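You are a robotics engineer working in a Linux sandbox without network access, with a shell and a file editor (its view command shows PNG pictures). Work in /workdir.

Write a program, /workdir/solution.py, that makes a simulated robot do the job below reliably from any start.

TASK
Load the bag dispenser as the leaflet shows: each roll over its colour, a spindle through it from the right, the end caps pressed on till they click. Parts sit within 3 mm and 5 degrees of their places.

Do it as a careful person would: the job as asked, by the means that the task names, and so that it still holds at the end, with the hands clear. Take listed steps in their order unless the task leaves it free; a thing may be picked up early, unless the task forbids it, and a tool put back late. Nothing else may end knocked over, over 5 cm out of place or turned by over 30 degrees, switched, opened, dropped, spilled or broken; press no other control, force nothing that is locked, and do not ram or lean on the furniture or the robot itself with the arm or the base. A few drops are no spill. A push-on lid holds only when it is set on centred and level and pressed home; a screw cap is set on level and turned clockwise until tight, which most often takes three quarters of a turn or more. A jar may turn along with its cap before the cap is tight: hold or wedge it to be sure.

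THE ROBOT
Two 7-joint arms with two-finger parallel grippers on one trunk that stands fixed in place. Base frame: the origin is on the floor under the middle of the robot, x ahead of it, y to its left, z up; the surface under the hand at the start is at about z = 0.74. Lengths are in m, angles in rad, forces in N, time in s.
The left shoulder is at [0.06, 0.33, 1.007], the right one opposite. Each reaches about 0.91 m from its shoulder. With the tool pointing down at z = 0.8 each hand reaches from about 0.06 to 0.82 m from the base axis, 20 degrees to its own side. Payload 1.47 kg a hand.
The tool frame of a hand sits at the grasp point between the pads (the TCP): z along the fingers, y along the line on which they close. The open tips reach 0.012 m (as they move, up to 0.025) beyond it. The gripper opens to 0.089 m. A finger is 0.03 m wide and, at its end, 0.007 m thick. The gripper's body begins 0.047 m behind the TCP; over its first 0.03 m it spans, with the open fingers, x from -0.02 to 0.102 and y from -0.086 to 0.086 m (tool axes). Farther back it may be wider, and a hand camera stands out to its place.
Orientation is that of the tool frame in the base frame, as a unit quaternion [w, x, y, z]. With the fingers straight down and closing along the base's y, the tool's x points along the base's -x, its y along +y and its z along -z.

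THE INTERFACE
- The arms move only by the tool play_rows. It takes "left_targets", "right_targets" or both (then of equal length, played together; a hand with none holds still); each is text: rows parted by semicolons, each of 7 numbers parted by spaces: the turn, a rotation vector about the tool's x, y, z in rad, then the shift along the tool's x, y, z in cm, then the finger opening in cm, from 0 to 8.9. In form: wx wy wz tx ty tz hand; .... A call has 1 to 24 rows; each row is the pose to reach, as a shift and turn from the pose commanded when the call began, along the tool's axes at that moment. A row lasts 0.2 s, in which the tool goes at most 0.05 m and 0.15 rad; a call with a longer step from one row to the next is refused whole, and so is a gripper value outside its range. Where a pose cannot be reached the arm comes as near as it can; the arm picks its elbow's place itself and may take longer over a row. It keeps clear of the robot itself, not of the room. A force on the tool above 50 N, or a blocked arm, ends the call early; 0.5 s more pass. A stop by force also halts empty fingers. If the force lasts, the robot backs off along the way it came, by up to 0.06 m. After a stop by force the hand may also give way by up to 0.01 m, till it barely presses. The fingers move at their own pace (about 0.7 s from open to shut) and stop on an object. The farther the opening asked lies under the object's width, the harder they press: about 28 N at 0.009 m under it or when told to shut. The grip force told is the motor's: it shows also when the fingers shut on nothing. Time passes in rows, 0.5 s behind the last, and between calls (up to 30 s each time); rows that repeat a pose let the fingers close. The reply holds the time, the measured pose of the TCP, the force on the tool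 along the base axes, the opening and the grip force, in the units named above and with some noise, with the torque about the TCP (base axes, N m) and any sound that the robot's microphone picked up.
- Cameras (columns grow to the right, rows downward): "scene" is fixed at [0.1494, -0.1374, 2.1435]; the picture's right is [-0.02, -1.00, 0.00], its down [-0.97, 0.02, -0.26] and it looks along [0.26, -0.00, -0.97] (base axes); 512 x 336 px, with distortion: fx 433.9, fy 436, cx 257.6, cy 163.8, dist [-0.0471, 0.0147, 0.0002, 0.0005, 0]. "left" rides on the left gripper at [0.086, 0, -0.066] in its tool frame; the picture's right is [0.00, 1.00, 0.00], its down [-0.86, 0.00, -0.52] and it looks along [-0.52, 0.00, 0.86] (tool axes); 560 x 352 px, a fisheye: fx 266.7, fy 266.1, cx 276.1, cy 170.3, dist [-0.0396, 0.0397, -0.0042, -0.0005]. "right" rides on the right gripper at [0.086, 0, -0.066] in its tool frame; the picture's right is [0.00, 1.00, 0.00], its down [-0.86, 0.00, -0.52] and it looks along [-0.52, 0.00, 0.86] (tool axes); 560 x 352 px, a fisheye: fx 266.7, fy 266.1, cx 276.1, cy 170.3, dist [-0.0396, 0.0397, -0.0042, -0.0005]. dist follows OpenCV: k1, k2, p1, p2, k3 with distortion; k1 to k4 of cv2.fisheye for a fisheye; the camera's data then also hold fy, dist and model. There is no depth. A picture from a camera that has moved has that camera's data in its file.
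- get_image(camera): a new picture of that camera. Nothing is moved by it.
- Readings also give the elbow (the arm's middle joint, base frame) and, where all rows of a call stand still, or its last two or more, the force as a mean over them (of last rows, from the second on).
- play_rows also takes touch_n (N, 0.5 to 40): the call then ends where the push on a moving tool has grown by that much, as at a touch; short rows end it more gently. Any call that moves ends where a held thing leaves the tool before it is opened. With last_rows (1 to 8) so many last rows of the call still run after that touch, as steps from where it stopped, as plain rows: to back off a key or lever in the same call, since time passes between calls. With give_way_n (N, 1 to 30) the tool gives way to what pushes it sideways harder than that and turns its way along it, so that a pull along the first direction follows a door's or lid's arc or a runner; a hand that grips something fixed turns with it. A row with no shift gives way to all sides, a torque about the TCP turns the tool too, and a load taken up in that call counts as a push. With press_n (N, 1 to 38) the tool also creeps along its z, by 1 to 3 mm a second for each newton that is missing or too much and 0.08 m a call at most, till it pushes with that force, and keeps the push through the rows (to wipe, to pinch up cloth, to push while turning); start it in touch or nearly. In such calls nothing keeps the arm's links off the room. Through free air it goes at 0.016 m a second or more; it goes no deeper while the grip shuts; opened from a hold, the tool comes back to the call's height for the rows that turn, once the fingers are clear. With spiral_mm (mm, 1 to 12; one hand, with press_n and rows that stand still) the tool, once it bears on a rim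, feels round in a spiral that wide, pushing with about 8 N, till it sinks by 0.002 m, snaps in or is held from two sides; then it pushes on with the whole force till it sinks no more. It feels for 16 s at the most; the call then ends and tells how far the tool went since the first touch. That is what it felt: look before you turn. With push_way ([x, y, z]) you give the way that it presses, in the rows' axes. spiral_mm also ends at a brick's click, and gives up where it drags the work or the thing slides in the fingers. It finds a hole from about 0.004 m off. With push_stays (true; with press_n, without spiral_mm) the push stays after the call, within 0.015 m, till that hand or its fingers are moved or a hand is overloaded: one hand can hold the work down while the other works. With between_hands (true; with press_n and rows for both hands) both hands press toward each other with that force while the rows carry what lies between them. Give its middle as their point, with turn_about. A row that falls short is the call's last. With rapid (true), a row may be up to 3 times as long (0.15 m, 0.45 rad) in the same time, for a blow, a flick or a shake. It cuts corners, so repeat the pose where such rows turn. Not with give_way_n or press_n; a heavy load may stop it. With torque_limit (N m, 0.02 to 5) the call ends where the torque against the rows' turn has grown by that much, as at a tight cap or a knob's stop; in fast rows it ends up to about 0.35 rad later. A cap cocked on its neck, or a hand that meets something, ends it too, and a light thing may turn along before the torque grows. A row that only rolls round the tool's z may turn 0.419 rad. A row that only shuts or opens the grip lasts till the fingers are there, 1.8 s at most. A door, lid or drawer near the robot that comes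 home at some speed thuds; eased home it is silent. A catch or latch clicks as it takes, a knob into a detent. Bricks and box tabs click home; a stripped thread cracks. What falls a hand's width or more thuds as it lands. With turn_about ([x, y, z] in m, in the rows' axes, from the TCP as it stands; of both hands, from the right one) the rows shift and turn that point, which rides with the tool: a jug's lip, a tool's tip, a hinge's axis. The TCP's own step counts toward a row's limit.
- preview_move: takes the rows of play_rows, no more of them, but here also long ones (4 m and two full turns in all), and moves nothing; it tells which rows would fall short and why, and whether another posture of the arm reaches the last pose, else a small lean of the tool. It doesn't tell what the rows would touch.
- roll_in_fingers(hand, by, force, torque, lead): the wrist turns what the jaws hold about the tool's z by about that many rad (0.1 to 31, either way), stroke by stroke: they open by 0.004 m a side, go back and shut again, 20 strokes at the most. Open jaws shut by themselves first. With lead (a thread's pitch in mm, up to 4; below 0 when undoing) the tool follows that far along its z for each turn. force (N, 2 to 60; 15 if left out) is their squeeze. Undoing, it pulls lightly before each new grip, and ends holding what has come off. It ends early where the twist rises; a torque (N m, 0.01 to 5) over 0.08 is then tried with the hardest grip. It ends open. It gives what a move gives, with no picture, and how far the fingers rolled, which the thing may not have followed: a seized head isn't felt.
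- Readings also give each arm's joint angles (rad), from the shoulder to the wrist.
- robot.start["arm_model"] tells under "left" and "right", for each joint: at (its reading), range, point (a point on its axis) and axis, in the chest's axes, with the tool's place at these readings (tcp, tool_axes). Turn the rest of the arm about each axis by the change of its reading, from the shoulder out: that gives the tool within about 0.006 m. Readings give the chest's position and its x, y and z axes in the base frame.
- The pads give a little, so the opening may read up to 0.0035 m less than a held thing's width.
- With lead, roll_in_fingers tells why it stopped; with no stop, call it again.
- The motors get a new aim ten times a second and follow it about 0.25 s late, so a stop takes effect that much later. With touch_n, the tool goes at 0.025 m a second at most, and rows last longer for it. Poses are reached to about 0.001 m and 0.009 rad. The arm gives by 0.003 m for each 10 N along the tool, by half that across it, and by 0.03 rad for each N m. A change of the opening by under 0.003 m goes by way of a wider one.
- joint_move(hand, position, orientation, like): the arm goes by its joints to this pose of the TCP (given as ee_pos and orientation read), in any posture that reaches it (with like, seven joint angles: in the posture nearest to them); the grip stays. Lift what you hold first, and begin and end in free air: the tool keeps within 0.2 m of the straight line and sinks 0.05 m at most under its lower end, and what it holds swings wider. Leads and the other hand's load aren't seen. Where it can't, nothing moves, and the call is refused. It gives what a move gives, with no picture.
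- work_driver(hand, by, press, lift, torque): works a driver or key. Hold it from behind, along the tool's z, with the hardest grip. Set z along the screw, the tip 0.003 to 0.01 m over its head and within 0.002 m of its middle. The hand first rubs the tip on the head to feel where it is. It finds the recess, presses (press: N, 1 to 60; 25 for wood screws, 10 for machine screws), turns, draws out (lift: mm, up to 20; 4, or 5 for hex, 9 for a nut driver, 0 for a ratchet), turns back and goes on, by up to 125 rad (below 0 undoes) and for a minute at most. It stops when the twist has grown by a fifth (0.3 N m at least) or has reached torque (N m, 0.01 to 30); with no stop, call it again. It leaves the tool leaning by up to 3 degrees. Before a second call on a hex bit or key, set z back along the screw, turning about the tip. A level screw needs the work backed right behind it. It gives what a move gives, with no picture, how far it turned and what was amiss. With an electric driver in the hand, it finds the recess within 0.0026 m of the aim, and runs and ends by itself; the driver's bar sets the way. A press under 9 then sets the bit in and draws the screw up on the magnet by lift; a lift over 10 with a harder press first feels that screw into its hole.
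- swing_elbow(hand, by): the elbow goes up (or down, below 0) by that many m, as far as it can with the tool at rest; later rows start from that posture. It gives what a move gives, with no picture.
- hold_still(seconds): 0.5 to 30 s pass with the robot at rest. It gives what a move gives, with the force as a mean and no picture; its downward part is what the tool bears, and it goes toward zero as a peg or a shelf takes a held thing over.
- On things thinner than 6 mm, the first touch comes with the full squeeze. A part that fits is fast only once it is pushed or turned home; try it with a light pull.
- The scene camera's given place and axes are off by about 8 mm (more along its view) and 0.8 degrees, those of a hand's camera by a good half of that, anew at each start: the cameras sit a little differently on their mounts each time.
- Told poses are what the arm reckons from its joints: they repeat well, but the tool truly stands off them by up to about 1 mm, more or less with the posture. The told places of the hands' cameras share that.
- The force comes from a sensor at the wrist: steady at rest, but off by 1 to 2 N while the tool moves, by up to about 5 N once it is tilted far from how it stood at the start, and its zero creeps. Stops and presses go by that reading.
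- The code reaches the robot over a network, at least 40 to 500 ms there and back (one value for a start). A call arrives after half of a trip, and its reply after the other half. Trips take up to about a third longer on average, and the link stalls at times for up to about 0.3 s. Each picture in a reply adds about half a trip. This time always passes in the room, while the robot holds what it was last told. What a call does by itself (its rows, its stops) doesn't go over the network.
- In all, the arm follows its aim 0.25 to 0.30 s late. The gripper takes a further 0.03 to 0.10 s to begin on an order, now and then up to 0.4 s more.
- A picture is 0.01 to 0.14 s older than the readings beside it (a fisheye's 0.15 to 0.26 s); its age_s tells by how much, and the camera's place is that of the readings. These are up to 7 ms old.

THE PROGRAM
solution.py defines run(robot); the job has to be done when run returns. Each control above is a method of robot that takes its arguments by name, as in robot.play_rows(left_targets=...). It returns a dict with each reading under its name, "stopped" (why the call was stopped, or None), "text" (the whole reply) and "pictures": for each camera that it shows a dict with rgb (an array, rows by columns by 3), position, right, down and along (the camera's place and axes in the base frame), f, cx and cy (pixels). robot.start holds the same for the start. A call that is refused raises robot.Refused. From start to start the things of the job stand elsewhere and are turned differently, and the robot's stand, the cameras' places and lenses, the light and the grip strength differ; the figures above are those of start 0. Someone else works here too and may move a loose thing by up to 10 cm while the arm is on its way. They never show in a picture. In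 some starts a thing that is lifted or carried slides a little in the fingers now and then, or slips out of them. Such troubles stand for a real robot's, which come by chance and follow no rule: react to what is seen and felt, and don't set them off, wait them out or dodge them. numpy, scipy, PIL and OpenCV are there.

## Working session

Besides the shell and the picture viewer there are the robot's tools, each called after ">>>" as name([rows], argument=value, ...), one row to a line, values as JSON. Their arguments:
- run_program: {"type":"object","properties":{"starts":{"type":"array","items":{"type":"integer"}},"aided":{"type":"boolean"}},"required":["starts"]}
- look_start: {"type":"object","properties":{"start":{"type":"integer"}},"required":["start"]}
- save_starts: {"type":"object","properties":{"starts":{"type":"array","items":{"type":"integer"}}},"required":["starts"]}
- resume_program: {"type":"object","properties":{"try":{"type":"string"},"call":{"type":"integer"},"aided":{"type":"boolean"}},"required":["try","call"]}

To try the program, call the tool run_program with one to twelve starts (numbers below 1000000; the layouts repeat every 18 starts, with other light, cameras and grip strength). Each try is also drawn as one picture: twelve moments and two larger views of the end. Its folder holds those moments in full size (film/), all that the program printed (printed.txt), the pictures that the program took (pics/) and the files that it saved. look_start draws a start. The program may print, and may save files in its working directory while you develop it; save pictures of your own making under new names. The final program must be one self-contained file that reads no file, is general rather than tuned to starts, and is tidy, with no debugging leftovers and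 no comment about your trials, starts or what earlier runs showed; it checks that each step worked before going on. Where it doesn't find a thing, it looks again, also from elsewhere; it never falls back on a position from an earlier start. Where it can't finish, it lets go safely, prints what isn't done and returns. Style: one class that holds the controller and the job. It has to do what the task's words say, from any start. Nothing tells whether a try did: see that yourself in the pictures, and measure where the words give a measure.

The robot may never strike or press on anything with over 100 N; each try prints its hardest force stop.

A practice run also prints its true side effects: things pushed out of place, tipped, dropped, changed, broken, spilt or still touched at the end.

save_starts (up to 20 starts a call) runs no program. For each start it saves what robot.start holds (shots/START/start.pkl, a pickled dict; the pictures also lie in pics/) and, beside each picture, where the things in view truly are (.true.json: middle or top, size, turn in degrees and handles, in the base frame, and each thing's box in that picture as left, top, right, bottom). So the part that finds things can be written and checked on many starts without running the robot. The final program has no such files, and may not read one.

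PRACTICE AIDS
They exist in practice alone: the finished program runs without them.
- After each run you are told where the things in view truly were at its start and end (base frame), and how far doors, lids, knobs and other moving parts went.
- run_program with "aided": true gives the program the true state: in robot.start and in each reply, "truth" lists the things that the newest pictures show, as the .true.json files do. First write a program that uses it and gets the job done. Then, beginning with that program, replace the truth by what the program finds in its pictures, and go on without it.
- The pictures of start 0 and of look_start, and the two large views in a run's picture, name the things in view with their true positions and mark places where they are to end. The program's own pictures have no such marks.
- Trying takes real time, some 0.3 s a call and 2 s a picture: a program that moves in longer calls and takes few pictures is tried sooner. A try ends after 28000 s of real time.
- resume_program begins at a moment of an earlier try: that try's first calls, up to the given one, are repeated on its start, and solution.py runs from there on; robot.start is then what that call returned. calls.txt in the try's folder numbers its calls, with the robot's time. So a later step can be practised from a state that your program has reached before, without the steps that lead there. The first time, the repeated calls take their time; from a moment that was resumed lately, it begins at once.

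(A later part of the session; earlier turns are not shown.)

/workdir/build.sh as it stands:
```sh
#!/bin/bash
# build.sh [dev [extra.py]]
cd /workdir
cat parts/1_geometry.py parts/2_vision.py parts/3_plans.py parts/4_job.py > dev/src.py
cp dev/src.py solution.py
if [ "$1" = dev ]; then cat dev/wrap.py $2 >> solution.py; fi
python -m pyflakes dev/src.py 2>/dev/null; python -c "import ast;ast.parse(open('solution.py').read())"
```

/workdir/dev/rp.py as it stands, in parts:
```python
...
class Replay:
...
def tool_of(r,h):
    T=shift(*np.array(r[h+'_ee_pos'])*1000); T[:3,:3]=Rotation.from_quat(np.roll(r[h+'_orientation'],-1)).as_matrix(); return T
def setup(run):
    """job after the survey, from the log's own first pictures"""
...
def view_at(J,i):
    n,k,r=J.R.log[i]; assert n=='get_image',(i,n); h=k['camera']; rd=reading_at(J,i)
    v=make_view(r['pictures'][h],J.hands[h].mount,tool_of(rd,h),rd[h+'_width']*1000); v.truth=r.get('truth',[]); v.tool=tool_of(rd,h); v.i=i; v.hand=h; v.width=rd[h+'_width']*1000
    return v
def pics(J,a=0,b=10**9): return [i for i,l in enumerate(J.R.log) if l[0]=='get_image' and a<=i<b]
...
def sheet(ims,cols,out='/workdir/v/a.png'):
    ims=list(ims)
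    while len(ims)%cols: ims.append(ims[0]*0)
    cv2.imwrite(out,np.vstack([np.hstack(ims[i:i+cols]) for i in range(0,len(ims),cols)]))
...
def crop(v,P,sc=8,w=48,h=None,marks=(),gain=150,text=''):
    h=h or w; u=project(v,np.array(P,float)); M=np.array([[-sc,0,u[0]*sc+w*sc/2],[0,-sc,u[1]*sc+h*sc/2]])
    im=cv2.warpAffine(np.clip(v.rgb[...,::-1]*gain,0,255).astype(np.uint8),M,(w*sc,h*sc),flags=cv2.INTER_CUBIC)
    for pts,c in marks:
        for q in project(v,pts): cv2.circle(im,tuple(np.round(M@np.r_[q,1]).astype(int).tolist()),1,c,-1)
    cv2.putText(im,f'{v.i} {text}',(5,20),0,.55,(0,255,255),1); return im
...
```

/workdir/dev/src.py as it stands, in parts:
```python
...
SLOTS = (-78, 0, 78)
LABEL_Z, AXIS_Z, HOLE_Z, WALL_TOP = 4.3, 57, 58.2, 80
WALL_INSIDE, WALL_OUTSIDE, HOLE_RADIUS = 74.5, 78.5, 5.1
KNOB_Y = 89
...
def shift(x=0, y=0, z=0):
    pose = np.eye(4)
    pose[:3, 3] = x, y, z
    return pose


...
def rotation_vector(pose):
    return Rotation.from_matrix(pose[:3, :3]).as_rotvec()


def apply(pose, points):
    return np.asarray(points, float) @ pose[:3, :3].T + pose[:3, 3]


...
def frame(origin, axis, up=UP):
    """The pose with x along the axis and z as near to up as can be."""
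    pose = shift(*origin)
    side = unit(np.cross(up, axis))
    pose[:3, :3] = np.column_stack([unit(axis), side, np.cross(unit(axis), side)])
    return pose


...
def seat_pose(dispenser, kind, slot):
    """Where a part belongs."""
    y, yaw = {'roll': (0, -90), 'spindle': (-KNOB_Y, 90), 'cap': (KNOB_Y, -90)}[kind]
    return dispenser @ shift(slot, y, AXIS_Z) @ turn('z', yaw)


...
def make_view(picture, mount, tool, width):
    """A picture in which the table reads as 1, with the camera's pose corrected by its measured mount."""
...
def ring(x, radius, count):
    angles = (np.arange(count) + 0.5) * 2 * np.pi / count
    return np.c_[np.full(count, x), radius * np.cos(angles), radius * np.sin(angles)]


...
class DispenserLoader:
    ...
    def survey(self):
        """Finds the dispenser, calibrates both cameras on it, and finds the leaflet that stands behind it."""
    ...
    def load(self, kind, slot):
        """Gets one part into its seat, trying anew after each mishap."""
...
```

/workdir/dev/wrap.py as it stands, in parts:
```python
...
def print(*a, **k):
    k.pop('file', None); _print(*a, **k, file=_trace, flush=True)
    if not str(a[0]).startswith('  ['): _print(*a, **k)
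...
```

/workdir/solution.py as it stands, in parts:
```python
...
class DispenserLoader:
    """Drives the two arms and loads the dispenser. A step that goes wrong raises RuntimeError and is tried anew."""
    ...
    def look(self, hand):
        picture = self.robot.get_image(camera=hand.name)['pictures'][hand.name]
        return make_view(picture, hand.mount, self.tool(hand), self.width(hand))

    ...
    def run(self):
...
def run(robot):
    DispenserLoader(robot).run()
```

```bash
cd /workdir && sed -n 1,386p parts/2_vision.py
```

```text
# ---------------------------------------------------------------- pictures

def make_view(picture, mount, tool, width):
    """A picture in which the table reads as 1, with the camera's pose corrected by its measured mount."""
    rgb = cv2.GaussianBlur(picture['rgb'].astype(np.float32), (0, 0), 0.7) + 1
    sample = rgb[::4, ::4].reshape(-1, 3)
    sample = sample[sample[:, 1] > 0.5 * np.percentile(sample[:, 1], 75)]
    white = np.median(sample / sample[:, 1:2], 0) * np.median(sample[:, 1])
    told = shift(*np.array(picture['position']) * 1000)
    told[:3, :3] = Rotation.from_matrix(np.column_stack([picture[k] for k in ('right', 'down', 'along')])).as_matrix()
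    return SimpleNamespace(rgb=rgb / white, pose=told @ mount, fingers=finger_solids(tool, width + 1), layers={},
                           focal=np.array([picture['f'], picture['fy']]), dist=np.array(picture['dist']),
                           centre=np.array([picture['cx'], picture['cy']]))


def lens(view, local):
    """Pixels of points given in the fisheye's own frame."""
    radius = np.hypot(local[..., 0], local[..., 1]) + 1e-9
    angle = np.minimum(np.arctan2(radius, local[..., 2]), 1.5)
    bent = angle * np.polyval([*view.dist[::-1], 1], angle ** 2)
    return local[..., :2] * (bent / radius)[..., None] * view.focal + view.centre


def project(view, points):
    return lens(view, apply(inv(view.pose), points))


def rays(view, pixels):
    flat = cv2.fisheye.undistortPoints(((pixels - view.centre) / view.focal)[None], np.eye(3), view.dist)[0]
    return unit(np.c_[flat, np.ones(len(flat))]) @ view.pose[:3, :3].T


def sample(image, pixels):
    """The image's values at these pixels, 0 outside it."""
    return ndimage.map_coordinates(image, [pixels[..., 1], pixels[..., 0]], order=1)


def in_picture(view, pixels):
    """Inside the lens's circle and clear of the gripper's body at the lower edge."""
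    rows, columns = view.rgb.shape[:2]
    inside = np.all((pixels > 3) & (pixels < (columns - 4, rows - 14)), -1)
    return inside & (norm((pixels - view.centre) / view.focal, axis=-1) < 1.02)


def visible(view, points, solids):
    return in_picture(view, project(view, points)) & ~hidden(view.pose[:3, 3], points, view.fingers + solids)


def colour_mask(view, colour):
    if colour not in view.layers:
        red, green, blue = cv2.split(cv2.GaussianBlur(view.rgb, (0, 0), 0.8))
        view.layers[colour] = {
            'orange': (green < 0.7 * red) & (green > 0.28 * red) & (blue < 0.46 * red) & (red > 0.16),
            'green': (green > 1.3 * red) & (green > 1.15 * blue) & (green > 0.2),
            'blue': (blue > 1.5 * red) & (blue > 1.25 * green) & (blue > 0.25),
            'black': (view.rgb.max(2) < 0.56) & (abs(red - blue) < 0.1) & (abs(red - green) < 0.08),
            'label': red < 0.72}[colour].astype(np.float32)
    return view.layers[colour]


def template(kind, x, y):
    """Where a thing's colour shows from above, and where it doesn't."""
    if kind == 'dispenser':
        inside = (abs((x + 39) % 78 - 39) < 20) & (abs(x) < 100) & (abs(y) < 38)
        return inside, (abs(x) < 114) & (abs(y) < 46) & ~inside
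    if kind == 'roll':
        inside = (abs(x) > BAND + 3) & (abs(x) < 68) & (abs(y) < 21)
        return inside, (abs(x) < 88) & (abs(y) < 40) & ((abs(x) < BAND - 4) | (abs(x) > 76) | (abs(y) > 28))
    return np.hypot(x, y) < 11, abs(np.hypot(x, y) - 23) < 4


def likely_poses(views, kind, colour, centre, radius, heights, least):
    """Lays the views on level planes around the centre; gives the poses where the thing's template fits, best first."""
    cell, extent, yaws = {'dispenser': (3, 126, range(-45, 46, 3)), 'roll': (4, 100, range(0, 180, 10))}.get(
        kind, (2, 28, [0]))
    steps = np.arange(-extent, extent + 1, cell)
    patch = np.stack(np.meshgrid(steps, steps, [0], indexing='ij'), -1)[:, :, 0]
    kernels = []
    for yaw in yaws:
        inside, outside = template(kind, *np.moveaxis(apply(turn('z', -yaw), patch)[..., :2], -1, 0))
        kernels.append(inside / inside.sum() - outside / outside.sum())
    steps = np.arange(-radius - extent, radius + extent + 1, cell)
    grid = np.stack(np.meshgrid(steps + centre[0], steps + centre[1], [TABLE_Z], indexing='ij'), -1)[:, :, 0]
    best, found = np.full(grid.shape[:2], -1.0), np.zeros((*grid.shape[:2], 2))
    for height in heights:
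        pixels = [project(view, grid + UP * height) for view in views]
        plan = np.mean([sample(colour_mask(v, colour), p) * in_picture(v, p) for v, p in zip(views, pixels)], 0)
        for yaw, kernel in zip(yaws, kernels):
            score = cv2.filter2D(plan, -1, kernel, borderType=cv2.BORDER_CONSTANT)
            found[score > best] = height, yaw
            best = np.maximum(best, score)
    best[norm(grid[..., :2] - centre[:2], axis=-1) > radius] = -1
    poses = []
    while best.max() > least and len(poses) < 10:
        peak = np.unravel_index(best.argmax(), best.shape)
        poses.append(shift(*grid[peak] + UP * found[peak][0]) @ turn('z', found[peak][1]))
        best[norm(grid - grid[peak], axis=-1) < min(0.75 * extent, 50)] = -1
    return poses


def ring(x, radius, count):
    angles = (np.arange(count) + 0.5) * 2 * np.pi / count
    return np.c_[np.full(count, x), radius * np.cos(angles), radius * np.sin(angles)]


def edges_of(thing, eye):
    """Points on the edges of a thing's colour, the edges' directions, and the way out of the colour."""
    if thing.kind == 'dispenser':
        rim = [((side * 20, along * 38, 0), (0, 1, 0), (side, 0, 0))
               for side in (-1, 1) for along in np.linspace(-0.85, 0.85, 10)]
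        rim += [((along * 20, side * 38, 0), (1, 0, 0), (0, side, 0))
                for side in (-1, 1) for along in np.linspace(-0.75, 0.75, 6)]
        points, directions, outward = np.tile(np.swapaxes(rim, 0, 1), (1, len(SLOTS), 1))
        return points + np.repeat([(slot, 0, LABEL_Z) for slot in SLOTS], len(rim), 0), directions, outward
    kind = KINDS[thing.kind]
    corners = np.vstack([ring(x, half / np.cos(np.pi / kind.sides), kind.sides) for x, half in kind.profile])
    sight = (corners - eye) @ frame(eye, -eye, (0.31, 0.52, 0.79))[:3, :3]
    flat = sight[:, 1:] / sight[:, :1]
    hull = cv2.convexHull(flat.astype(np.float32), returnPoints=False)[:, 0]
    hull = np.r_[hull, hull[0]]
    run = np.r_[0, np.cumsum(norm(np.diff(flat[hull], axis=0), axis=1))]
    where = np.interp((np.arange(80) + 0.5) / 80 * run[-1], run, np.arange(len(hull)))
    directions = np.diff(corners[hull], axis=0)[where.astype(int)]
    points = corners[hull][where.astype(int)] + directions * (where % 1)[:, None]
    if thing.kind != 'roll':
        return points, unit(directions), unit(points)
    # The band's edges, and the rim of a black roll's end, which shines when it is seen at a flat angle.
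    end, radius = kind.profile[-1]
    rims = [(x, kind.width / 2, -np.sign(x)) for x in (-BAND, BAND)]
    if thing.colour == 'black' and 0.05 < (abs(eye[0]) - end) / norm(eye[1:]) < 0.4:
        rims.append((np.sign(eye[0]) * end, radius, np.sign(eye[0])))
    rim = np.vstack([ring(x, half, 40) for x, half, _ in rims])
    outward = np.repeat([(side, 0, 0) for *_, side in rims], 40, 0)
    facing = (unit(eye - rim) * unit(rim * (0, 1, 1))).sum(1) > 0.35
    coloured = abs(points[:, 0]) > BAND + 3
    return (np.vstack([points[coloured], rim[facing]]),
            unit(np.vstack([directions[coloured], np.cross(rim[facing], (1, 0, 0))])),
            unit(np.vstack([points[coloured], outward[facing]])))


def measure_edges(thing, view, solids, reach):
    """How many pixels off each visible edge point the picture has its edge (nan if it has none), and how
    that changes with the poses of the thing and of the camera."""
    relative = inv(view.pose) @ thing.pose
    points, directions, outward = edges_of(thing, inv(relative)[:3, 3])
    seen = visible(view, apply(thing.pose, points), solids)
    points, local = points[seen], apply(relative, points[seen])
    pixels = lens(view, local)
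    slopes = np.stack([lens(view, local + step) - pixels for step in np.eye(3) * 0.01], -1) / 0.01
    along = unit(np.einsum('nij,nj->ni', slopes, directions[seen] @ relative[:3, :3].T))
    across = along[:, ::-1] * (1, -1)
    across *= np.sign(np.einsum('ni,nij,nj->n', across, slopes, outward[seen] @ relative[:3, :3].T))[:, None]
    scale = view.focal[0] / norm(relative[:3, 3])
    reach = max(2.5, reach * scale)
    offsets = np.arange(-reach - 2, reach + 2, 0.25)
    lines = pixels[:, None] + across[:, None] * offsets[:, None]
    if ('contrast', thing.colour) not in view.layers:
        view.layers['contrast', thing.colour] = view.rgb @ CONTRAST[thing.colour]
    profiles = np.mean([sample(view.layers['contrast', thing.colour], lines + along[:, None] * k)
                        for k in (-1, 0, 1)], 0)
    drop = -4 * ndimage.gaussian_filter1d(profiles, 3, axis=1, order=1, mode='nearest')
    peaks = (drop == ndimage.maximum_filter1d(drop, 7, axis=1)) & (drop > 0.025) & (abs(offsets) < reach)
    strength = peaks * in_picture(view, lines) * drop * (1 - 0.5 * (offsets / reach) ** 2)
    gaps = np.where(strength.max(1) > 0, offsets[strength.argmax(1)], np.nan)
    pull = np.einsum('ni,nij->nj', across, slopes)
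    own = pull @ relative[:3, :3]
    change = np.c_[own, np.cross(points, own), -pull, -np.cross(local, pull), np.ones(len(pull))]
    return SimpleNamespace(gaps=gaps, change=change, soft=np.full(len(gaps), max(0.6, reach / 5)), share=seen.mean(),
                           close=abs(gaps) < 1 + 0.4 * scale)


def fit_edges(thing, views, solids, spread, reaches, mount_spread=np.zeros(6)):
    """Moves the thing (and the camera on its mount) till its edges lie on those in the views.

    The spreads say how far off the shifts and turns may be, the reaches how far to look for edges in each round.
    Sets the thing's quality, the share of its edges that the views confirm, and returns the mount's correction.
    """
    to_rad = np.r_[1, 1, 1, np.radians((1, 1, 1))]
    spread = np.r_[spread * to_rad, mount_spread * to_rad, 0.5]
    total, correction = np.zeros(13), np.eye(4)
    for reach in reaches:
        edges = [measure_edges(thing, view, solids, reach) for view in views]
        gaps, change, soft = (np.concatenate([getattr(e, k) for e in edges]) for k in ('gaps', 'change', 'soft'))
        found = np.isfinite(gaps)
        gaps, change, soft = gaps[found] - total[12] * spread[12], change[found] * spread, soft[found]
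        step = np.zeros(13)
        for softer in (4, 2, 1, 1, 1):
            weights = 1 / (soft ** 2 + ((gaps - change @ step) / softer) ** 2) / 3
            step = np.linalg.solve(change.T * weights @ change + np.eye(13), change.T * weights @ gaps - total)
        total += step
        thing.pose = thing.pose @ twist((step * spread)[:6])
        correction = correction @ twist((step * spread)[6:12])
        for view in views:
            view.pose = view.pose @ twist((step * spread)[6:12])
    thing.quality, thing.misfit = 0, 2
    if max(e.share for e in edges) > 0.3:
        thing.quality = np.concatenate([e.close for e in edges]).mean()
        thing.misfit = np.fmin(abs(np.concatenate([e.gaps for e in edges]) - total[12] * spread[12]), 2).mean()
    return correction


def fit_part(part, views, solids, spread, reaches):
    """Fits a part's outline; its quality also counts how much of the inside has its colour."""
    fit_edges(part, views, solids, spread, reaches)
    places = (-58, -46, -34, 34, 46, 58) if part.kind == 'roll' else (-5, 0, 5)
    points = np.vstack([ring(x, KINDS[part.kind].width / 2, 16) for x in places])
    shown = []
    for view in views:
        eye = apply(inv(part.pose), view.pose[:3, 3])
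        facing = apply(part.pose, points[(unit(eye - points) * unit(points * (0, 1, 1))).sum(1) > 0.25])
        shown += list(sample(colour_mask(view, part.colour), project(view, facing[visible(view, facing, solids)])))
    part.quality *= min(1, np.mean(shown) / 0.65) if shown else 1
    return part


def fit_near(part, guesses, views, solids, spread):
    """The best fit from these guesses, which are given in the part's frame; of two alike, the nearer one."""
    fits = [fit_part(make_part(part.kind, part.colour, part.pose @ guess), views, solids, spread, (2, 1.5, 1, 1, 1))
            for guess in guesses]
    return min(fits, key=lambda fit: fit.misfit + 0.012 * sum(difference(fit.pose, part.pose)))


def propped_poses(views, colour, centre):
    """The poses around the centre in which a roll may stand or lean with one end on the table, best first."""
    steps = np.arange(-120, 121, 10)
    shifts = np.array([(x, y, 0) for x in steps for y in steps])
    found = []
    for pitch, yaw in [(89, 0), *itertools.product((30, 45, 60, 75), range(0, 360, 20))]:
        axis = (turn('z', yaw) @ turn('y', -pitch))[:3, 0]
        pose = frame((*centre[:2], TABLE_Z + 70 * axis[2] + 23 * norm(axis[:2])), axis)
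        scores = 0
        for view in views:
            eye = apply(inv(pose), view.pose[:3, 3])
            points, directions, outward = (values[::3] for values in edges_of(make_part('roll', colour, pose), eye))
            across = unit(np.cross(directions, points - eye))
            across *= np.sign((across * outward).sum(1, keepdims=True))
            for side in (1, -1):
                pixels = project(view, shifts[:, None] + apply(pose, points - 8 * side * across))
                scores += side * sample(colour_mask(view, colour), pixels).mean(1) / len(views)
        found.append((scores.max(), shift(*shifts[scores.argmax()]) @ pose))
    return [pose for score, pose in sorted(found, key=lambda option: -option[0]) if score > 0.4]


def find_roll(views, colour, centre, solids):
    """The roll of this colour around the centre, whether it lies, leans or stands; None if there is none."""
    def best_fit(poses, least):
        fits = [fit_part(make_part('roll', colour, pose), views, solids, (15, 15, 15, 0, 12, 15),
                         (16, 12, 8, 5, 3, 2, 1, 1)) for pose in poses]
        return max((fit for fit in fits if fit.quality > least), key=lambda fit: fit.quality, default=None)

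    roll = best_fit(likely_poses(views, 'roll', colour, centre, 170, (25, 45, 65, 85, 105), 0.3)[:2], 0.5)
    if roll and roll.quality > 0.75:
        return roll
    return best_fit(propped_poses(views, colour, centre)[:3], 0.75) or roll


def fit_octagon(position, views, solids):
    """The cap or knob near this position, whether it lies, stands or leans."""
    plain = [turn('z', yaw) for yaw in range(0, 180, 30)] + [turn('z', yaw) @ turn('y', 90) for yaw in (0, 22)]
    leaning = [turn('z', yaw) @ turn('y', 30) for yaw in range(0, 360, 30)]
    fits = []
    for guesses in (plain, leaning):
        fits += [fit_part(make_part('spindle', 'orange', shift(*position) @ guess), views, solids, (8, 8, 8, 10, 8, 15),
                          (7, 5, 3, 2, 1.5, 1, 1)) for guess in guesses]
        best = min(fits, key=lambda part: part.misfit)
        if not 0.4 < best.quality < 0.85:
            break
    return best


def find_shaft(knob, views, solids, holes):
    """The direction in which a steel shaft leaves the knob, if one does. It may pass the solids only at the holes."""
    stations = np.linspace(20, SPINDLE_TIP - 12, 24)

    def clearness(directions):
        points = knob.pose[:3, 3] + directions[:, None] * stations[:, None]
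        total, count = 0, 0
        for view in views:
            across = unit(np.cross(directions[:, None], points - view.pose[:3, 3]))
            lines = project(view, points[:, :, None] + across[:, :, None] * np.arange(-6, 6.1, 1.5)[:, None])
            seen = visible(view, points.reshape(-1, 3), solids).reshape(points.shape[:2])
            red, blue = (np.log(sample(view.rgb[..., k], lines) + 0.1) for k in (0, 2))
            steps = np.minimum(abs(np.diff(red, axis=2)), 0.25)
            stripe = np.minimum(steps[..., :4].mean(2), steps[..., 4:].mean(2))
            grey = abs(red - blue)[..., 3:6].mean(2) < 0.15
            total, count = total + (stripe * grey * seen).sum(1), count + seen.sum(1)
        threaded = norm(points[:, :, None] - holes, axis=-1).min((1, 2)) < 5
        possible = (points[:, -1, 2] > TABLE_Z - 2) & (threaded | ~hidden(knob.pose[:3, 3], points[:, -1], solids))
        return total / np.maximum(count, 8 * len(views)) * possible * (1 - directions[:, 2] ** 2)

    def cone(axis, yaws, pitches):
        return np.array([(1, y, z) for y in np.tan(np.radians(yaws)) for z in np.tan(np.radians(pitches))]
                        ) @ frame((0, 0, 0), axis)[:3, :3].T

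    level = unit(knob.pose[:3, 0] * (1, 1, 0))
    directions = unit(np.vstack([cone(way, np.arange(-14, 15), np.arange(-34, 35, 2)) for way in (level, -level)]))
    best = directions[clearness(directions).argmax()]
    directions = unit(cone(best, np.arange(-1.5, 1.6, 0.25), np.arange(-3, 3.1, 0.5)))
    scores = clearness(directions)
    return directions[scores.argmax()] if scores.max() > 0.05 else None


def bore_side(cap, views, solids):
    """1 if the bore opens along the cap's x, -1 if against it, 0 if unclear. The closed end is evenly shaded."""
    disc = np.vstack([ring(0, radius, 4 * radius) for radius in range(1, 7)])
    slopes = disc + (1, 0, 0)
    votes = 0
    for view, side in itertools.product(views, (1, -1)):
        face = apply(cap.pose, disc + (10 * side, 0, 0))
        sight = view.pose[:3, 3] - face.mean(0)
        if side * unit(sight) @ cap.pose[:3, 0] > 0.5 and norm(sight) < 260 and visible(view, face, solids).all():
            colours = np.column_stack([sample(view.rgb[..., k], project(view, face)) for k in range(3)])
            unevenness = np.std(colours - slopes @ np.linalg.pinv(slopes) @ colours) / colours[:, 0].mean()
            votes += side * np.clip(np.log(unevenness / 0.039), -0.6, 0.6)
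    return np.sign(votes) * (abs(votes) > 0.25)


def tip_and_hole(view, spindle, hole):
    """How far a held spindle's tip and the dark hole behind it are off the places where they were thought to be.

    The hole's frame lies on the wall with x pointing in. Gives None if the hole is out of sight.
    """
    steps = np.arange(-12, 12.1, 0.5)
    plane = np.stack(np.meshgrid([0], steps, steps, indexing='ij'), -1)[0]
    seen = visible(view, apply(hole, plane.reshape(-1, 3)), [])
    if seen.mean() < 0.7:
        return None
    patch = sample(view.rgb @ (0, 0.3, 0.7), project(view, apply(hole, plane))).ravel()[seen]
    eye = apply(inv(hole), view.pose[:3, 3])
    shaft = apply(inv(hole) @ spindle, [(SPINDLE_TIP - back, 0, 0) for back in range(2, 110, 6)])
    growth = eye[0] / (eye[0] - shaft[:, 0])
    shadows = (eye + (shaft - eye) * growth[:, None])[:, 1:]

    def misfit(guess):
        edge = (norm(plane[:, :, None, 1:] - shadows - guess[:2], axis=-1) - (SHAFT_RADIUS + 0.3) * growth).min(2)
        steel = np.clip(0.5 - 2 * edge, 0, 1)
        dark = np.clip(0.5 - 2 * (norm(plane[..., 1:] - guess[2:], axis=-1) - HOLE_RADIUS), 0, 1) * (1 - steel)
        layers = np.column_stack([cv2.GaussianBlur(layer, (0, 0), 3).ravel()[seen] for layer in (
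            1 - 0.85 * dark + 0.1 * steel, steel, plane[..., 2] / 12, -plane[..., 2] / 12)])
        return (nnls(layers, patch)[1] / patch.mean()) ** 2 / len(patch) + guess ** 2 @ (5e-5, 1e-5, 1e-4, 1e-4)

    start = min((np.array([y, z, 0., 0]) for y in range(-6, 7, 2) for z in range(-8, 11, 2)), key=misfit)
    best = minimize(misfit, start, method='Nelder-Mead',
                    options={'initial_simplex': start + np.eye(5, 4), 'xatol': 0.1, 'maxfev': 200}).x
    return hole[:3, 1:3] @ np.clip(best[:2], (-4, -7), (4, 9)), hole[:3, 1:3] @ np.clip(best[2:], -3.5, 3.5)


def looks_bare(view, points):
    """Which of these points show the empty table."""
    if 'bare' not in view.layers:
        red, green, blue = cv2.split(cv2.GaussianBlur(view.rgb, (0, 0), 1.5))
        even = ndimage.morphological_gradient(green, 5) < 0.12
        grey = (abs(red - green) < 0.08) & (abs(blue - green) < 0.08) & (abs(green - 1) < 0.35)
        view.layers['bare'] = (even & grey).astype(np.float32)
    return sample(view.layers['bare'], project(view, points)) > 0.5


def find_leaflet(views, dispenser):
    """Matches the print between two views, and gives a solid behind the plane in which it lies."""
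    sift = cv2.SIFT_create(contrastThreshold=0.02)
    greys = [np.clip(view.rgb[..., 1] * 150, 0, 255).astype(np.uint8) for view in views]
    (keys_a, marks_a), (keys_b, marks_b) = (sift.detectAndCompute(grey, None) for grey in greys)
    pairs = [m for m, other in cv2.BFMatcher().knnMatch(marks_a, marks_b, k=2) if m.distance < 0.8 * other.distance]
    if len(pairs) < 20:
        return None
    a = rays(views[0], np.array([keys_a[m.queryIdx].pt for m in pairs]))
    b = rays(views[1], np.array([keys_b[m.trainIdx].pt for m in pairs]))
    base, normal = views[1].pose[:3, 3] - views[0].pose[:3, 3], np.cross(a, b)
    points = views[0].pose[:3, 3] + a * ((np.cross(base, b) * normal).sum(1) / ((normal ** 2).sum(1) + 1e-12))[:, None]
    x, y, z = apply(inv(dispenser), points).T
    points = points[(abs(unit(normal) @ base) < 3) & (x > 120) & (x < 450) & (abs(y) < 380) & (z > 10) & (z < 400)]
    if len(points) < 20:
        return None
    trios = points[np.random.default_rng(0).integers(len(points), size=(300, 3))]
    normals = unit(np.cross(trios[:, 1] - trios[:, 0], trios[:, 2] - trios[:, 0]))
    near = abs(normals @ points.T - (normals * trios[:, 0]).sum(1)[:, None]) < 4
    near[norm(normals, axis=1) < 0.5] = False
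    points = points[near[near.sum(1).argmax()]]
    if len(points) < 15:
        return None
    normal = np.linalg.svd(points - points.mean(0))[2][2]
    face = frame(points.mean(0), normal * np.sign(normal @ dispenser[:3, 0]))
    _, y, z = apply(inv(face), points).T
    return box(face, (-6, 300), (y.min() - 35, y.max() + 35), (-400, z.max() + 40))
```

```bash
cd /workdir && cat dev/wrap.py; cat dev/sm.py; cat dev/tr.py
```

```text
# ================= development only
import pickle, time, traceback
np.set_printoptions(precision=1, suppress=True, linewidth=200)
_trace = open('trace.txt', 'w'); _print = print
def print(*a, **k):
    k.pop('file', None); _print(*a, **k, file=_trace, flush=True)
    if not str(a[0]).startswith('  ['): _print(*a, **k)
class Logger:
    def __init__(s, robot):
        s.r = robot; s.start = robot.start; s.Refused = robot.Refused; s.log = [('start', {}, robot.start)]; s.truth = {}
    def __getattr__(s, name):
        def call(**k):
            try:
                r = getattr(s.r, name)(**k)
            except s.Refused as e:
                s.log.append((name, k, str(e))); print('refused', name, e); raise
            s.log.append((name, k, dict(r)))
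            if name == 'swing_elbow': print('  [%d] swing' % len(s.log), k['hand'], np.degrees(r[k['hand'] + '_joint angles']))
            if name == 'joint_move': print('  [%d] unwound' % len(s.log), k['hand'], np.degrees(r[k['hand'] + '_joint angles']), r['stopped'])
            if name == 'get_image': s.truth = r.get('truth') or []
            return r
        return call
def traced(cls, robot, names):
    def wrap(n, f):
        def g(self, *a, **k):
            show = [getattr(x, 'name', getattr(x, 'kind', x if isinstance(x, (str, int)) else '')) for x in a]
            t = time.process_time(); n0 = len(robot.log)
            try:
                r = f(self, *a, **k)
            except Exception as e:
                print(f'  [{n0}-{len(robot.log)}] {n} {show} !! {e}'); raise
            out = ''
            if isinstance(r, (bool, float, np.floating, np.bool_)): out = r if isinstance(r, (bool, np.bool_)) else round(r, 2)
            elif isinstance(r, np.ndarray): out = r
            elif hasattr(r, 'quality'): out = f'{r.pose[:3,3]} axis {r.pose[:3,0]*100} q {r.quality:.2f}' + against(r, robot.truth)
            elif n == 'best_grasp' and r[0]: out = f'cost {r[1]:.1f} grip {r[0].grip[:3,3]} axis {r[0].grip[:3,0]*100} z {r[0].tool[:3,2]*100} y {r[0].tool[:3,1]*100}'
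            elif n == 'calibrate': h = a[0]; out = f'{h.dispenser[:3,3]} {np.degrees(rotation_vector(h.dispenser))[2]:.2f} mount {h.mount[:3,3]} {np.degrees(rotation_vector(h.mount))}'
            elif n in ('measure_held', 'aim_spindle'): h = a[0]; out = f'grip {h.grasp.grip[:3,3]} axis {h.grasp.grip[:3,0]*179}' + against(make_part(h.held.kind, h.held.colour, self.tool(h) @ h.grasp.grip), robot.truth)
            print(f'  [{n0}-{len(robot.log)}] {n} {[s for s in show if s != ""]} {out} ({time.process_time()-t:.1f}s)')
            return r
        return g
    for n in names: setattr(cls, n, wrap(n, getattr(cls, n)))
def against(part, truth):
    name = {'roll': f'{part.colour} bag roll', 'cap': 'end cap', 'spindle': 'spindle'}[part.kind]
    c = part.pose[:3, 3] + part.pose[:3, 0] * 84.5 * (part.kind == 'spindle')
    T = [t for t in truth if t['name'] == name and 'centre' in t]
    if not T: return ''
    t = min(T, key=lambda t: norm(np.array(t['centre']) * 1000 - c)); a = part.pose[:3, 0]
    yaw = np.degrees(np.arctan2(a[1], a[0])) - t.get('yaw', 0)
    yaw = (yaw % 360 - 180) if part.kind == 'cap' else (yaw % 180 - 90)
    return f' | err {c - np.array(t["centre"]) * 1000} yaw {yaw:.1f} tilt {t.get("tilt")}'
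TRACED = ['calibrate', 'inspect', 'best_grasp', 'take', 'measure_held', 'aim_spindle', 'advance', 'seat_error', 'load', 'set_down', 'centre_roll', 'back_spindle', 'check', 'bed_roll', 'press_cap']
def job(robot): DispenserLoader(robot).run()
def run(robot):
    robot = Logger(robot)
    traced(DispenserLoader, robot, TRACED)
    try:
        job(robot)
    except Exception:
        print(traceback.format_exc())
    finally:
        pickle.dump(robot.log, open('log.pkl', 'wb'))
        print('calls', len(robot.log), 'pictures', sum(l[0] == 'get_image' for l in robot.log), 'cpu', round(time.process_time()))
# sm.py RUN [pattern]: compact summary
import sys,glob,re,os,pickle,numpy as np
for d in sorted(glob.glob(f'/workdir/runs/{sys.argv[1]}*')):
    f=d+'/trace.txt' if os.path.exists(d+'/trace.txt') else d+'/printed.txt'
    T=open(f).read().splitlines(); print('==',d.split('/')[-1])
    if len(sys.argv)>2:
        for l in T:
            if re.search(sys.argv[2],l): print(l[:190])
        continue
    n=lambda p:sum(bool(re.search(p,l)) for l in T)
    out=[]; cur=[]
    for l in T:
        m=re.match(r"  \[(\d+)-(\d+)\] (\w+) (\[.*?\]) ?(.*) \(",l)
        if not l.startswith('  ['): print('   ',l[:200])
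        if m:
            a,b,name,arg,res=m.groups()
            if name=='inspect' and not res.strip(): cur.append('?')
            if name=='aim_spindle': cur.append('A')
            if name=='advance' and 'right' in arg and '-24' not in arg and not (175<float(res)<179): cur.append(str(round(float(res))))
            if name in('bed_roll','set_down','unwind2'): cur.append(name[:3])
            if name=='check' and res.strip()!='True': cur.append('UNSEEN')
            if name=='load': out.append(f"{arg[2:5]}@{a}:"+' '.join(cur)); cur=[]
    print('   ',' | '.join(out+[' '.join(cur)]),' swings',n('swing'))
# tr.py RUN a b hand name
from rp import *
R=Replay(sys.argv[1]); h=sys.argv[4]; name=sys.argv[5] if len(sys.argv)>5 else None
T=np.eye(4)
for i in range(int(sys.argv[2]),int(sys.argv[3])):
    n,k,r=R.log[i]
    if isinstance(r,str): print(i,n,r); continue
    T=tool_of(r,h) if h+'_ee_pos' in r else T
    tr=[t for t in r.get('truth',[]) if name and name in t['name'] and 'centre' in t]
    tr=sorted(tr,key=lambda t:norm(np.array(t['centre'])*1000-T[:3,3]))[:1]
    tr=[(np.round(np.array(t['centre'])*1000).astype(int).tolist(),t.get('tilt'),t.get('yaw')) for t in tr]
    if n=='get_image': print(i,'img',k['camera'],*tr); continue
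    if n=='play_rows' and h+'_targets' not in k: print(i,'other hand'); continue
    print(i,n[:5],np.round(T[:3,3],1),np.round(T[:3,2]*100).astype(int),'F',np.array(r[h+'_ft_force']),round(r[h+'_width']*1000,1),k.get('touch_n',''),(r['stopped'] or '')[30:62],r.get('heard') or '',*tr,np.degrees(r[h+'_joint angles']).round().astype(int) if len(sys.argv)>6 else '')
```

```bash
cd /workdir && cat > dev/limit.py <<'E'

class Limit(BaseException): pass
def job(robot):
    J = DispenserLoader(robot); look = J.look
    def limited(hand):
        if len(robot.log) > 340: raise Limit
        return look(hand)
    J.look = limited
    try: J.run()
    except Limit: print('limit')
E
cp solution.py dev/solution_028.py; ./build.sh dev dev/limit.py
```

```text
(no output)
```

>>> run_program(starts=[132], aided=true)

```text
start 132: the program ran to its end; ended at 640 s after 347 calls; force stops 0; side effects: none; picture: runs/029_start132/film.png
truly, at the start (base frame, m): green bag roll middle [0.559, 0.155, 0.769], turned 26.0 degrees; spindle middle [0.525, -0.44, 0.761], turned -7.0 degrees; black bag roll middle [0.419, 0.086, 0.769], turned 26.0 degrees; spindle middle [0.584, -0.448, 0.761], turned -7.0 degrees; blue bag roll middle [0.489, 0.121, 0.769], turned 26.0 degrees; spindle middle [0.642, -0.455, 0.761], turned 173.0 degrees; end cap middle [0.559, -0.017, 0.753], turned 66.0 degrees; end cap middle [0.574, -0.061, 0.753], turned 120.0 degrees; end cap middle [0.67, 0.011, 0.753], turned 71.0 degrees; roll board middle [0.489, 0.121, 0.744], turned -64.0 degrees; spindle rest middle [0.584, -0.44, 0.752], turned -97.0 degrees; yellow cloth middle [0.422, 0.586, 0.757], its own corners [[0.341, 0.613, 0.741], [0.358, 0.533, 0.741], [0.539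, 0.538, 0.741], [0.394, 0.66, 0.769]], 28% lying open; dispenser leaflet middle [0.839, -0.211, 0.873], turned -86.0 degrees
truly, at the end (base frame, m): green bag roll middle [0.532, -0.175, 0.797], turned 0.0 degrees; spindle middle [0.532, -0.18, 0.797], turned -180.0 degrees; black bag roll middle [0.61, -0.175, 0.797], turned -180.0 degrees; spindle middle [0.611, -0.18, 0.797], turned 0.0 degrees; blue bag roll middle [0.69, -0.175, 0.797], turned -179.0 degrees; spindle middle [0.688, -0.18, 0.797], turned 180.0 degrees; end cap middle [0.611, -0.086, 0.797], turned 8.0 degrees; end cap middle [0.532, -0.086, 0.797], turned 180.0 degrees; end cap middle [0.688, -0.086, 0.797], turned 180.0 degrees; dispenser leaflet middle [0.839, -0.211, 0.873], turned -86.0 degrees; roll board middle [0.488, 0.12, 0.744], turned -64.0 degrees; spindle rest middle [0.584, -0.44, 0.752], turned -97.0 degrees; squeegee strip middle [0.575, -0.615, 0.747], turned -2.0 degrees; hair comb middle [0.575, -0.66, 0.754], turned 2.0 degrees; front castor middle [0.702, -0.609, 0.747], turned 3.0 degrees; front castor middle [0.7, -0.657, 0.747], turned -5.0 degrees
limit
calls 348 pictures 86 cpu 48
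```

```bash
cd /workdir/dev && python sm.py 029 'calibrate|aim_spindle|measure_held \[.right' ; ls ../runs/028_start132/pics | head -40 | tr '\n' ' '; cat > up.py <<'E'
# replay of an unlogged try from its pictures
from rp import *
import json
from PIL import Image
def cam_in_tool(run):
    R=Replay(run); out={}
    for h in('left','right'):
        p=R.start['pictures'][h]; T=shift(*np.array(p['position'])*1000); T[:3,:3]=Rotation.from_matrix(np.column_stack([p[k] for k in('right','down','along')])).as_matrix()
        out[h]=inv(tool_of(R.start,h))@T
    return R,out
class U:
    def __init__(s,run,twin):
        s.path=glob.glob(f'/workdir/runs/{run}*')[0]; s.R,s.C=cam_in_tool(twin)
        s.files=[f for f in sorted(glob.glob(s.path+'/pics/*.png'),key=lambda f:int(f.split('/')[-1].split('_')[0]))]
        s.shots=[f for f in s.files if not f.split('/')[-1].startswith('000')]
        calls=[l.split() for l in open(s.path+'/calls.txt')]; s.calls=[c for c in calls if 'get_image' in c]
        J=s.J=DispenserLoader(s.R); J.travel=lambda *a,**k:None; it=iter(range(len(s.shots)))
        def look(hand):
            v=s.view(next(it)); assert v.hand==hand.name; return v
        J.look=look; J.survey()
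    def view(s,i,width=89):
        f=s.shots[i]; p=json.load(open(f[:-4]+'.json')); p['rgb']=np.array(Image.open(f).convert('RGB')); h=f[:-4].split('_')[-1]
        T=shift(*np.array(p['position'])*1000); T[:3,:3]=Rotation.from_matrix(np.column_stack([p[k] for k in('right','down','along')])).as_matrix()
        tool=T@inv(s.C[h]); v=make_view(p,s.J.hands[h].mount,tool,width); v.tool=tool; v.hand=h; v.i=i; v.call=s.calls[i][0] if len(s.calls)==len(s.shots) else '?'; v.t=s.calls[i][1]
        return v
if __name__=='__main__':
    u=U(sys.argv[1],sys.argv[2]); print(len(u.shots),len(u.calls))
    for h in u.J.hands.values(): print(h.name,h.dispenser[:3,3],np.degrees(rotation_vector(h.dispenser))[2],h.mount[:3,3],np.degrees(rotation_vector(h.mount)))
    for i in range(int(sys.argv[3]),int(sys.argv[4])):
        v=u.view(i); print(i,v.call,v.t,v.hand,v.tool[:3,3],v.tool[:3,2]*100)
E
python up.py 028_start132 029 36 80
```

```text
== 029_start132
  [1-17] calibrate ['right'] [ 611.7 -173.3  740.4] 0.20 mount [-1.9  4.6 -2.3] [0.4 0.1 0.3] (0.4s)
  [17-30] calibrate ['left'] [ 609.3 -175.9  740.1] 0.38 mount [-3.4  1.5  0.4] [-0.2  0.3 -0.2] (0.5s)
  [157-158] measure_held ['right'] grip [-10.2   0.   19.6] axis [-168.2    0.    61.2] | err [-0.6  0.7  3.8] yaw 21.1 tilt 91 (0.2s)
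  [159-163] aim_spindle ['right'] grip [-10.2   0.   19.6] axis [-166.5   -1.5   65.7] | err [0.5 0.5 1.8] yaw -2.0 tilt 90 (0.4s)
  [188-189] measure_held ['right'] grip [-9.7  0.  16.2] axis [-168.2    0.    61.2] | err [ 0.2 -0.   3.2] yaw -2.9 tilt 90 (0.2s)
  [190-194] aim_spindle ['right'] grip [-9.7  0.  16.2] axis [-167.4   -0.1   63.5] | err [ 0.4 -0.3  2.7] yaw -1.9 tilt 90 (0.4s)
  [218-219] measure_held ['right'] grip [-9.6  0.  17.7] axis [-168.2    0.    61.2] | err [0.4 2.5 3.3] yaw 12.1 tilt 91 (0.2s)
  [220-224] aim_spindle ['right'] grip [-9.6 -0.  17.7] axis [-166.7   -0.3   65.1] | err [0.8 2.2 1.6] yaw 1.4 tilt 90 (0.5s)
000_left.json 000_left.png 000_right.json 000_right.png 000_scene.json 000_scene.png 004_right.json 004_right.png 007_right.json 007_right.png 010_right.json 010_right.png 012_right.json 012_right.png 016_right.json 016_right.png 019_right.json 019_right.png 023_left.json 023_left.png 026_left.json 026_left.png 028_left.json 028_left.png 031_left.json 031_left.png 033_left.json 033_left.png 036_left.json 036_left.png 038_left.json 038_left.png 042_left.json 042_left.png 045_left.json 045_left.png 048_left.json 048_left.png 056_left.json 056_left.png 674 674
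left [ 609.38 -175.88  740.23] 0.33686566182778543 [-3.71  1.23 -0.24] [-0.26  0.35 -0.19]
right [ 612.41 -173.24  740.09] 0.6205356348275913 [-3.06  3.49 -1.81] [ 0.23  0.46 -0.07]
36 148 260.9 right [ 546.44 -511.9   877.43] [-24.57  -6.79 -96.7 ]
37 150 268.6 right [ 526.55 -560.57  832.04] [-14.95  36.67 -91.83]
38 155 276.6 right [ 537.99 -455.38  813.22] [ -0.31  34.26 -93.95]
39 159 280.8 right [ 538.85 -454.58  813.83] [ -0.39  32.91 -94.43]
40 161 282.6 right [ 538.48 -455.1   813.15] [ -0.39  33.65 -94.17]
41 163 284.4 right [ 538.58 -454.93  813.18] [ -0.36  34.4  -93.89]
42 165 286.1 right [ 538.59 -454.93  813.18] [ -0.35  34.4  -93.89]
43 167 287.9 right [ 538.59 -455.03  813.18] [ -0.35  34.4  -93.89]
44 169 289.6 right [ 538.59 -455.03  813.18] [ -0.35  34.4  -93.9 ]
45 170 290.2 right [ 538.59 -455.03  813.18] [ -0.35  34.4  -93.89]
46 171 290.7 right [ 538.59 -455.03  813.18] [ -0.35  34.41 -93.89]
47 173 294.0 right [ 500.83 -623.05 1010.61] [   0.3    -0.31 -100.  ]
48 180 306.7 right [ 458.16 -756.61 1009.01] [   0.43    0.48 -100.  ]
49 182 309.0 right [ 425.08 -697.29  876.16] [   0.09   -0.36 -100.  ]
50 184 312.9 right [ 451.88 -680.83  871.65] [-22.41 -12.95 -96.59]
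51 187 321.0 right [ 393.35 -705.19  869.52] [ 25.27   6.71 -96.52]
52 190 326.9 right [ 426.39 -729.07  830.01] [ -1.9   28.14 -95.94]
53 196 336.8 right [ 538.68 -455.7   814.87] [  0.13  34.22 -93.96]
54 199 339.6 right [ 538.73 -455.85  815.61] [  0.12  32.98 -94.41]
55 201 341.4 right [ 538.51 -455.21  815.44] [  0.32  31.25 -94.99]
56 203 343.1 right [ 538.62 -455.31  815.43] [  0.33  31.25 -94.99]
57 205 344.8 right [ 538.63 -455.31  815.43] [  0.33  31.25 -94.99]
58 208 348.0 right [ 538.67 -455.3   816.03] [ -0.56  31.53 -94.9 ]
59 210 349.7 right [ 538.75 -455.3   816.03] [ -0.57  31.53 -94.9 ]
60 212 351.5 right [ 538.2  -455.43  815.77] [  0.28  31.47 -94.92]
61 214 353.2 right [ 538.3  -455.43  815.76] [  0.29  31.46 -94.92]
62 216 356.5 right [ 501.53 -625.33 1009.48] [   0.31    0.38 -100.  ]
63 223 368.8 right [ 441.71 -763.57 1010.02] [   0.43    0.1  -100.  ]
64 225 371.1 right [ 423.57 -699.65  876.62] [  -0.37   -0.09 -100.  ]
65 227 374.9 right [ 453.1  -690.13  871.48] [-24.73  -6.34 -96.69]
66 229 381.8 right [ 392.6  -705.89  868.15] [ 24.94   7.32 -96.56]
67 231 386.5 right [ 427.51 -729.61  829.28] [ -4.78  28.31 -95.79]
68 236 395.6 right [ 538.39 -455.15  814.01] [ -0.37  34.07 -94.02]
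69 239 398.4 right [ 538.41 -455.76  814.8 ] [ -0.39  32.42 -94.6 ]
70 241 400.2 right [ 538.67 -455.21  814.6 ] [ -0.46  31.5  -94.91]
71 243 401.9 right [ 538.78 -455.2   815.54] [ -0.47  31.53 -94.9 ]
72 245 403.8 right [ 538.69 -455.2   815.54] [ -0.47  31.53 -94.9 ]
73 247 405.5 right [ 538.51 -455.33  815.4 ] [  0.43  32.24 -94.66]
74 250 408.4 right [ 538.71 -455.34  815.37] [ -0.41  32.2  -94.67]
75 252 410.2 right [ 538.7  -455.34  815.47] [ -0.41  32.2  -94.67]
76 254 411.9 right [ 538.58 -455.2   815.27] [ -0.44  31.28 -94.98]
77 256 415.3 right [ 500.33 -624.32 1009.59] [   0.55    0.09 -100.  ]
78 263 427.7 right [ 441.37 -763.83 1009.17] [   0.59   -0.16 -100.  ]
79 265 430.0 right [ 425.33 -700.32  876.48] [   0.32   -0.14 -100.  ]
```

```bash
cd /workdir/dev && cat > t60.py <<'E'
from up import *
u=U('028_start132','029'); J=u.J; h=J.hands['right']
home=shift(z=HOLE_Z-AXIS_Z)@seat_pose(h.dispenser,'spindle',SLOTS[0]); hole=frame(home[:3,3]+home[:3,0]*(KNOB_Y-WALL_OUTSIDE),home[:3,0])
ims=[]
for i in (38,39,40,41,53,54,55,58):
    v=u.view(i,24); ims.append(crop(v,hole[:3,3],sc=9,w=44,marks=[(apply(hole,ring(0,HOLE_RADIUS,16)),(0,255,255))]))
J2=setup('029')
h2=J2.hands['right']; home=shift(z=HOLE_Z-AXIS_Z)@seat_pose(h2.dispenser,'spindle',SLOTS[0]); hole=frame(home[:3,3]+home[:3,0]*(KNOB_Y-WALL_OUTSIDE),home[:3,0])
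for i in pics(J2,157,164):
    v=view_at(J2,i); ims.append(crop(v,hole[:3,3],sc=9,w=44,marks=[(apply(hole,ring(0,HOLE_RADIUS,16)),(0,255,255))],text='ok run'))
sheet(ims,4)
E
python t60.py
```

```text
(no output)
```

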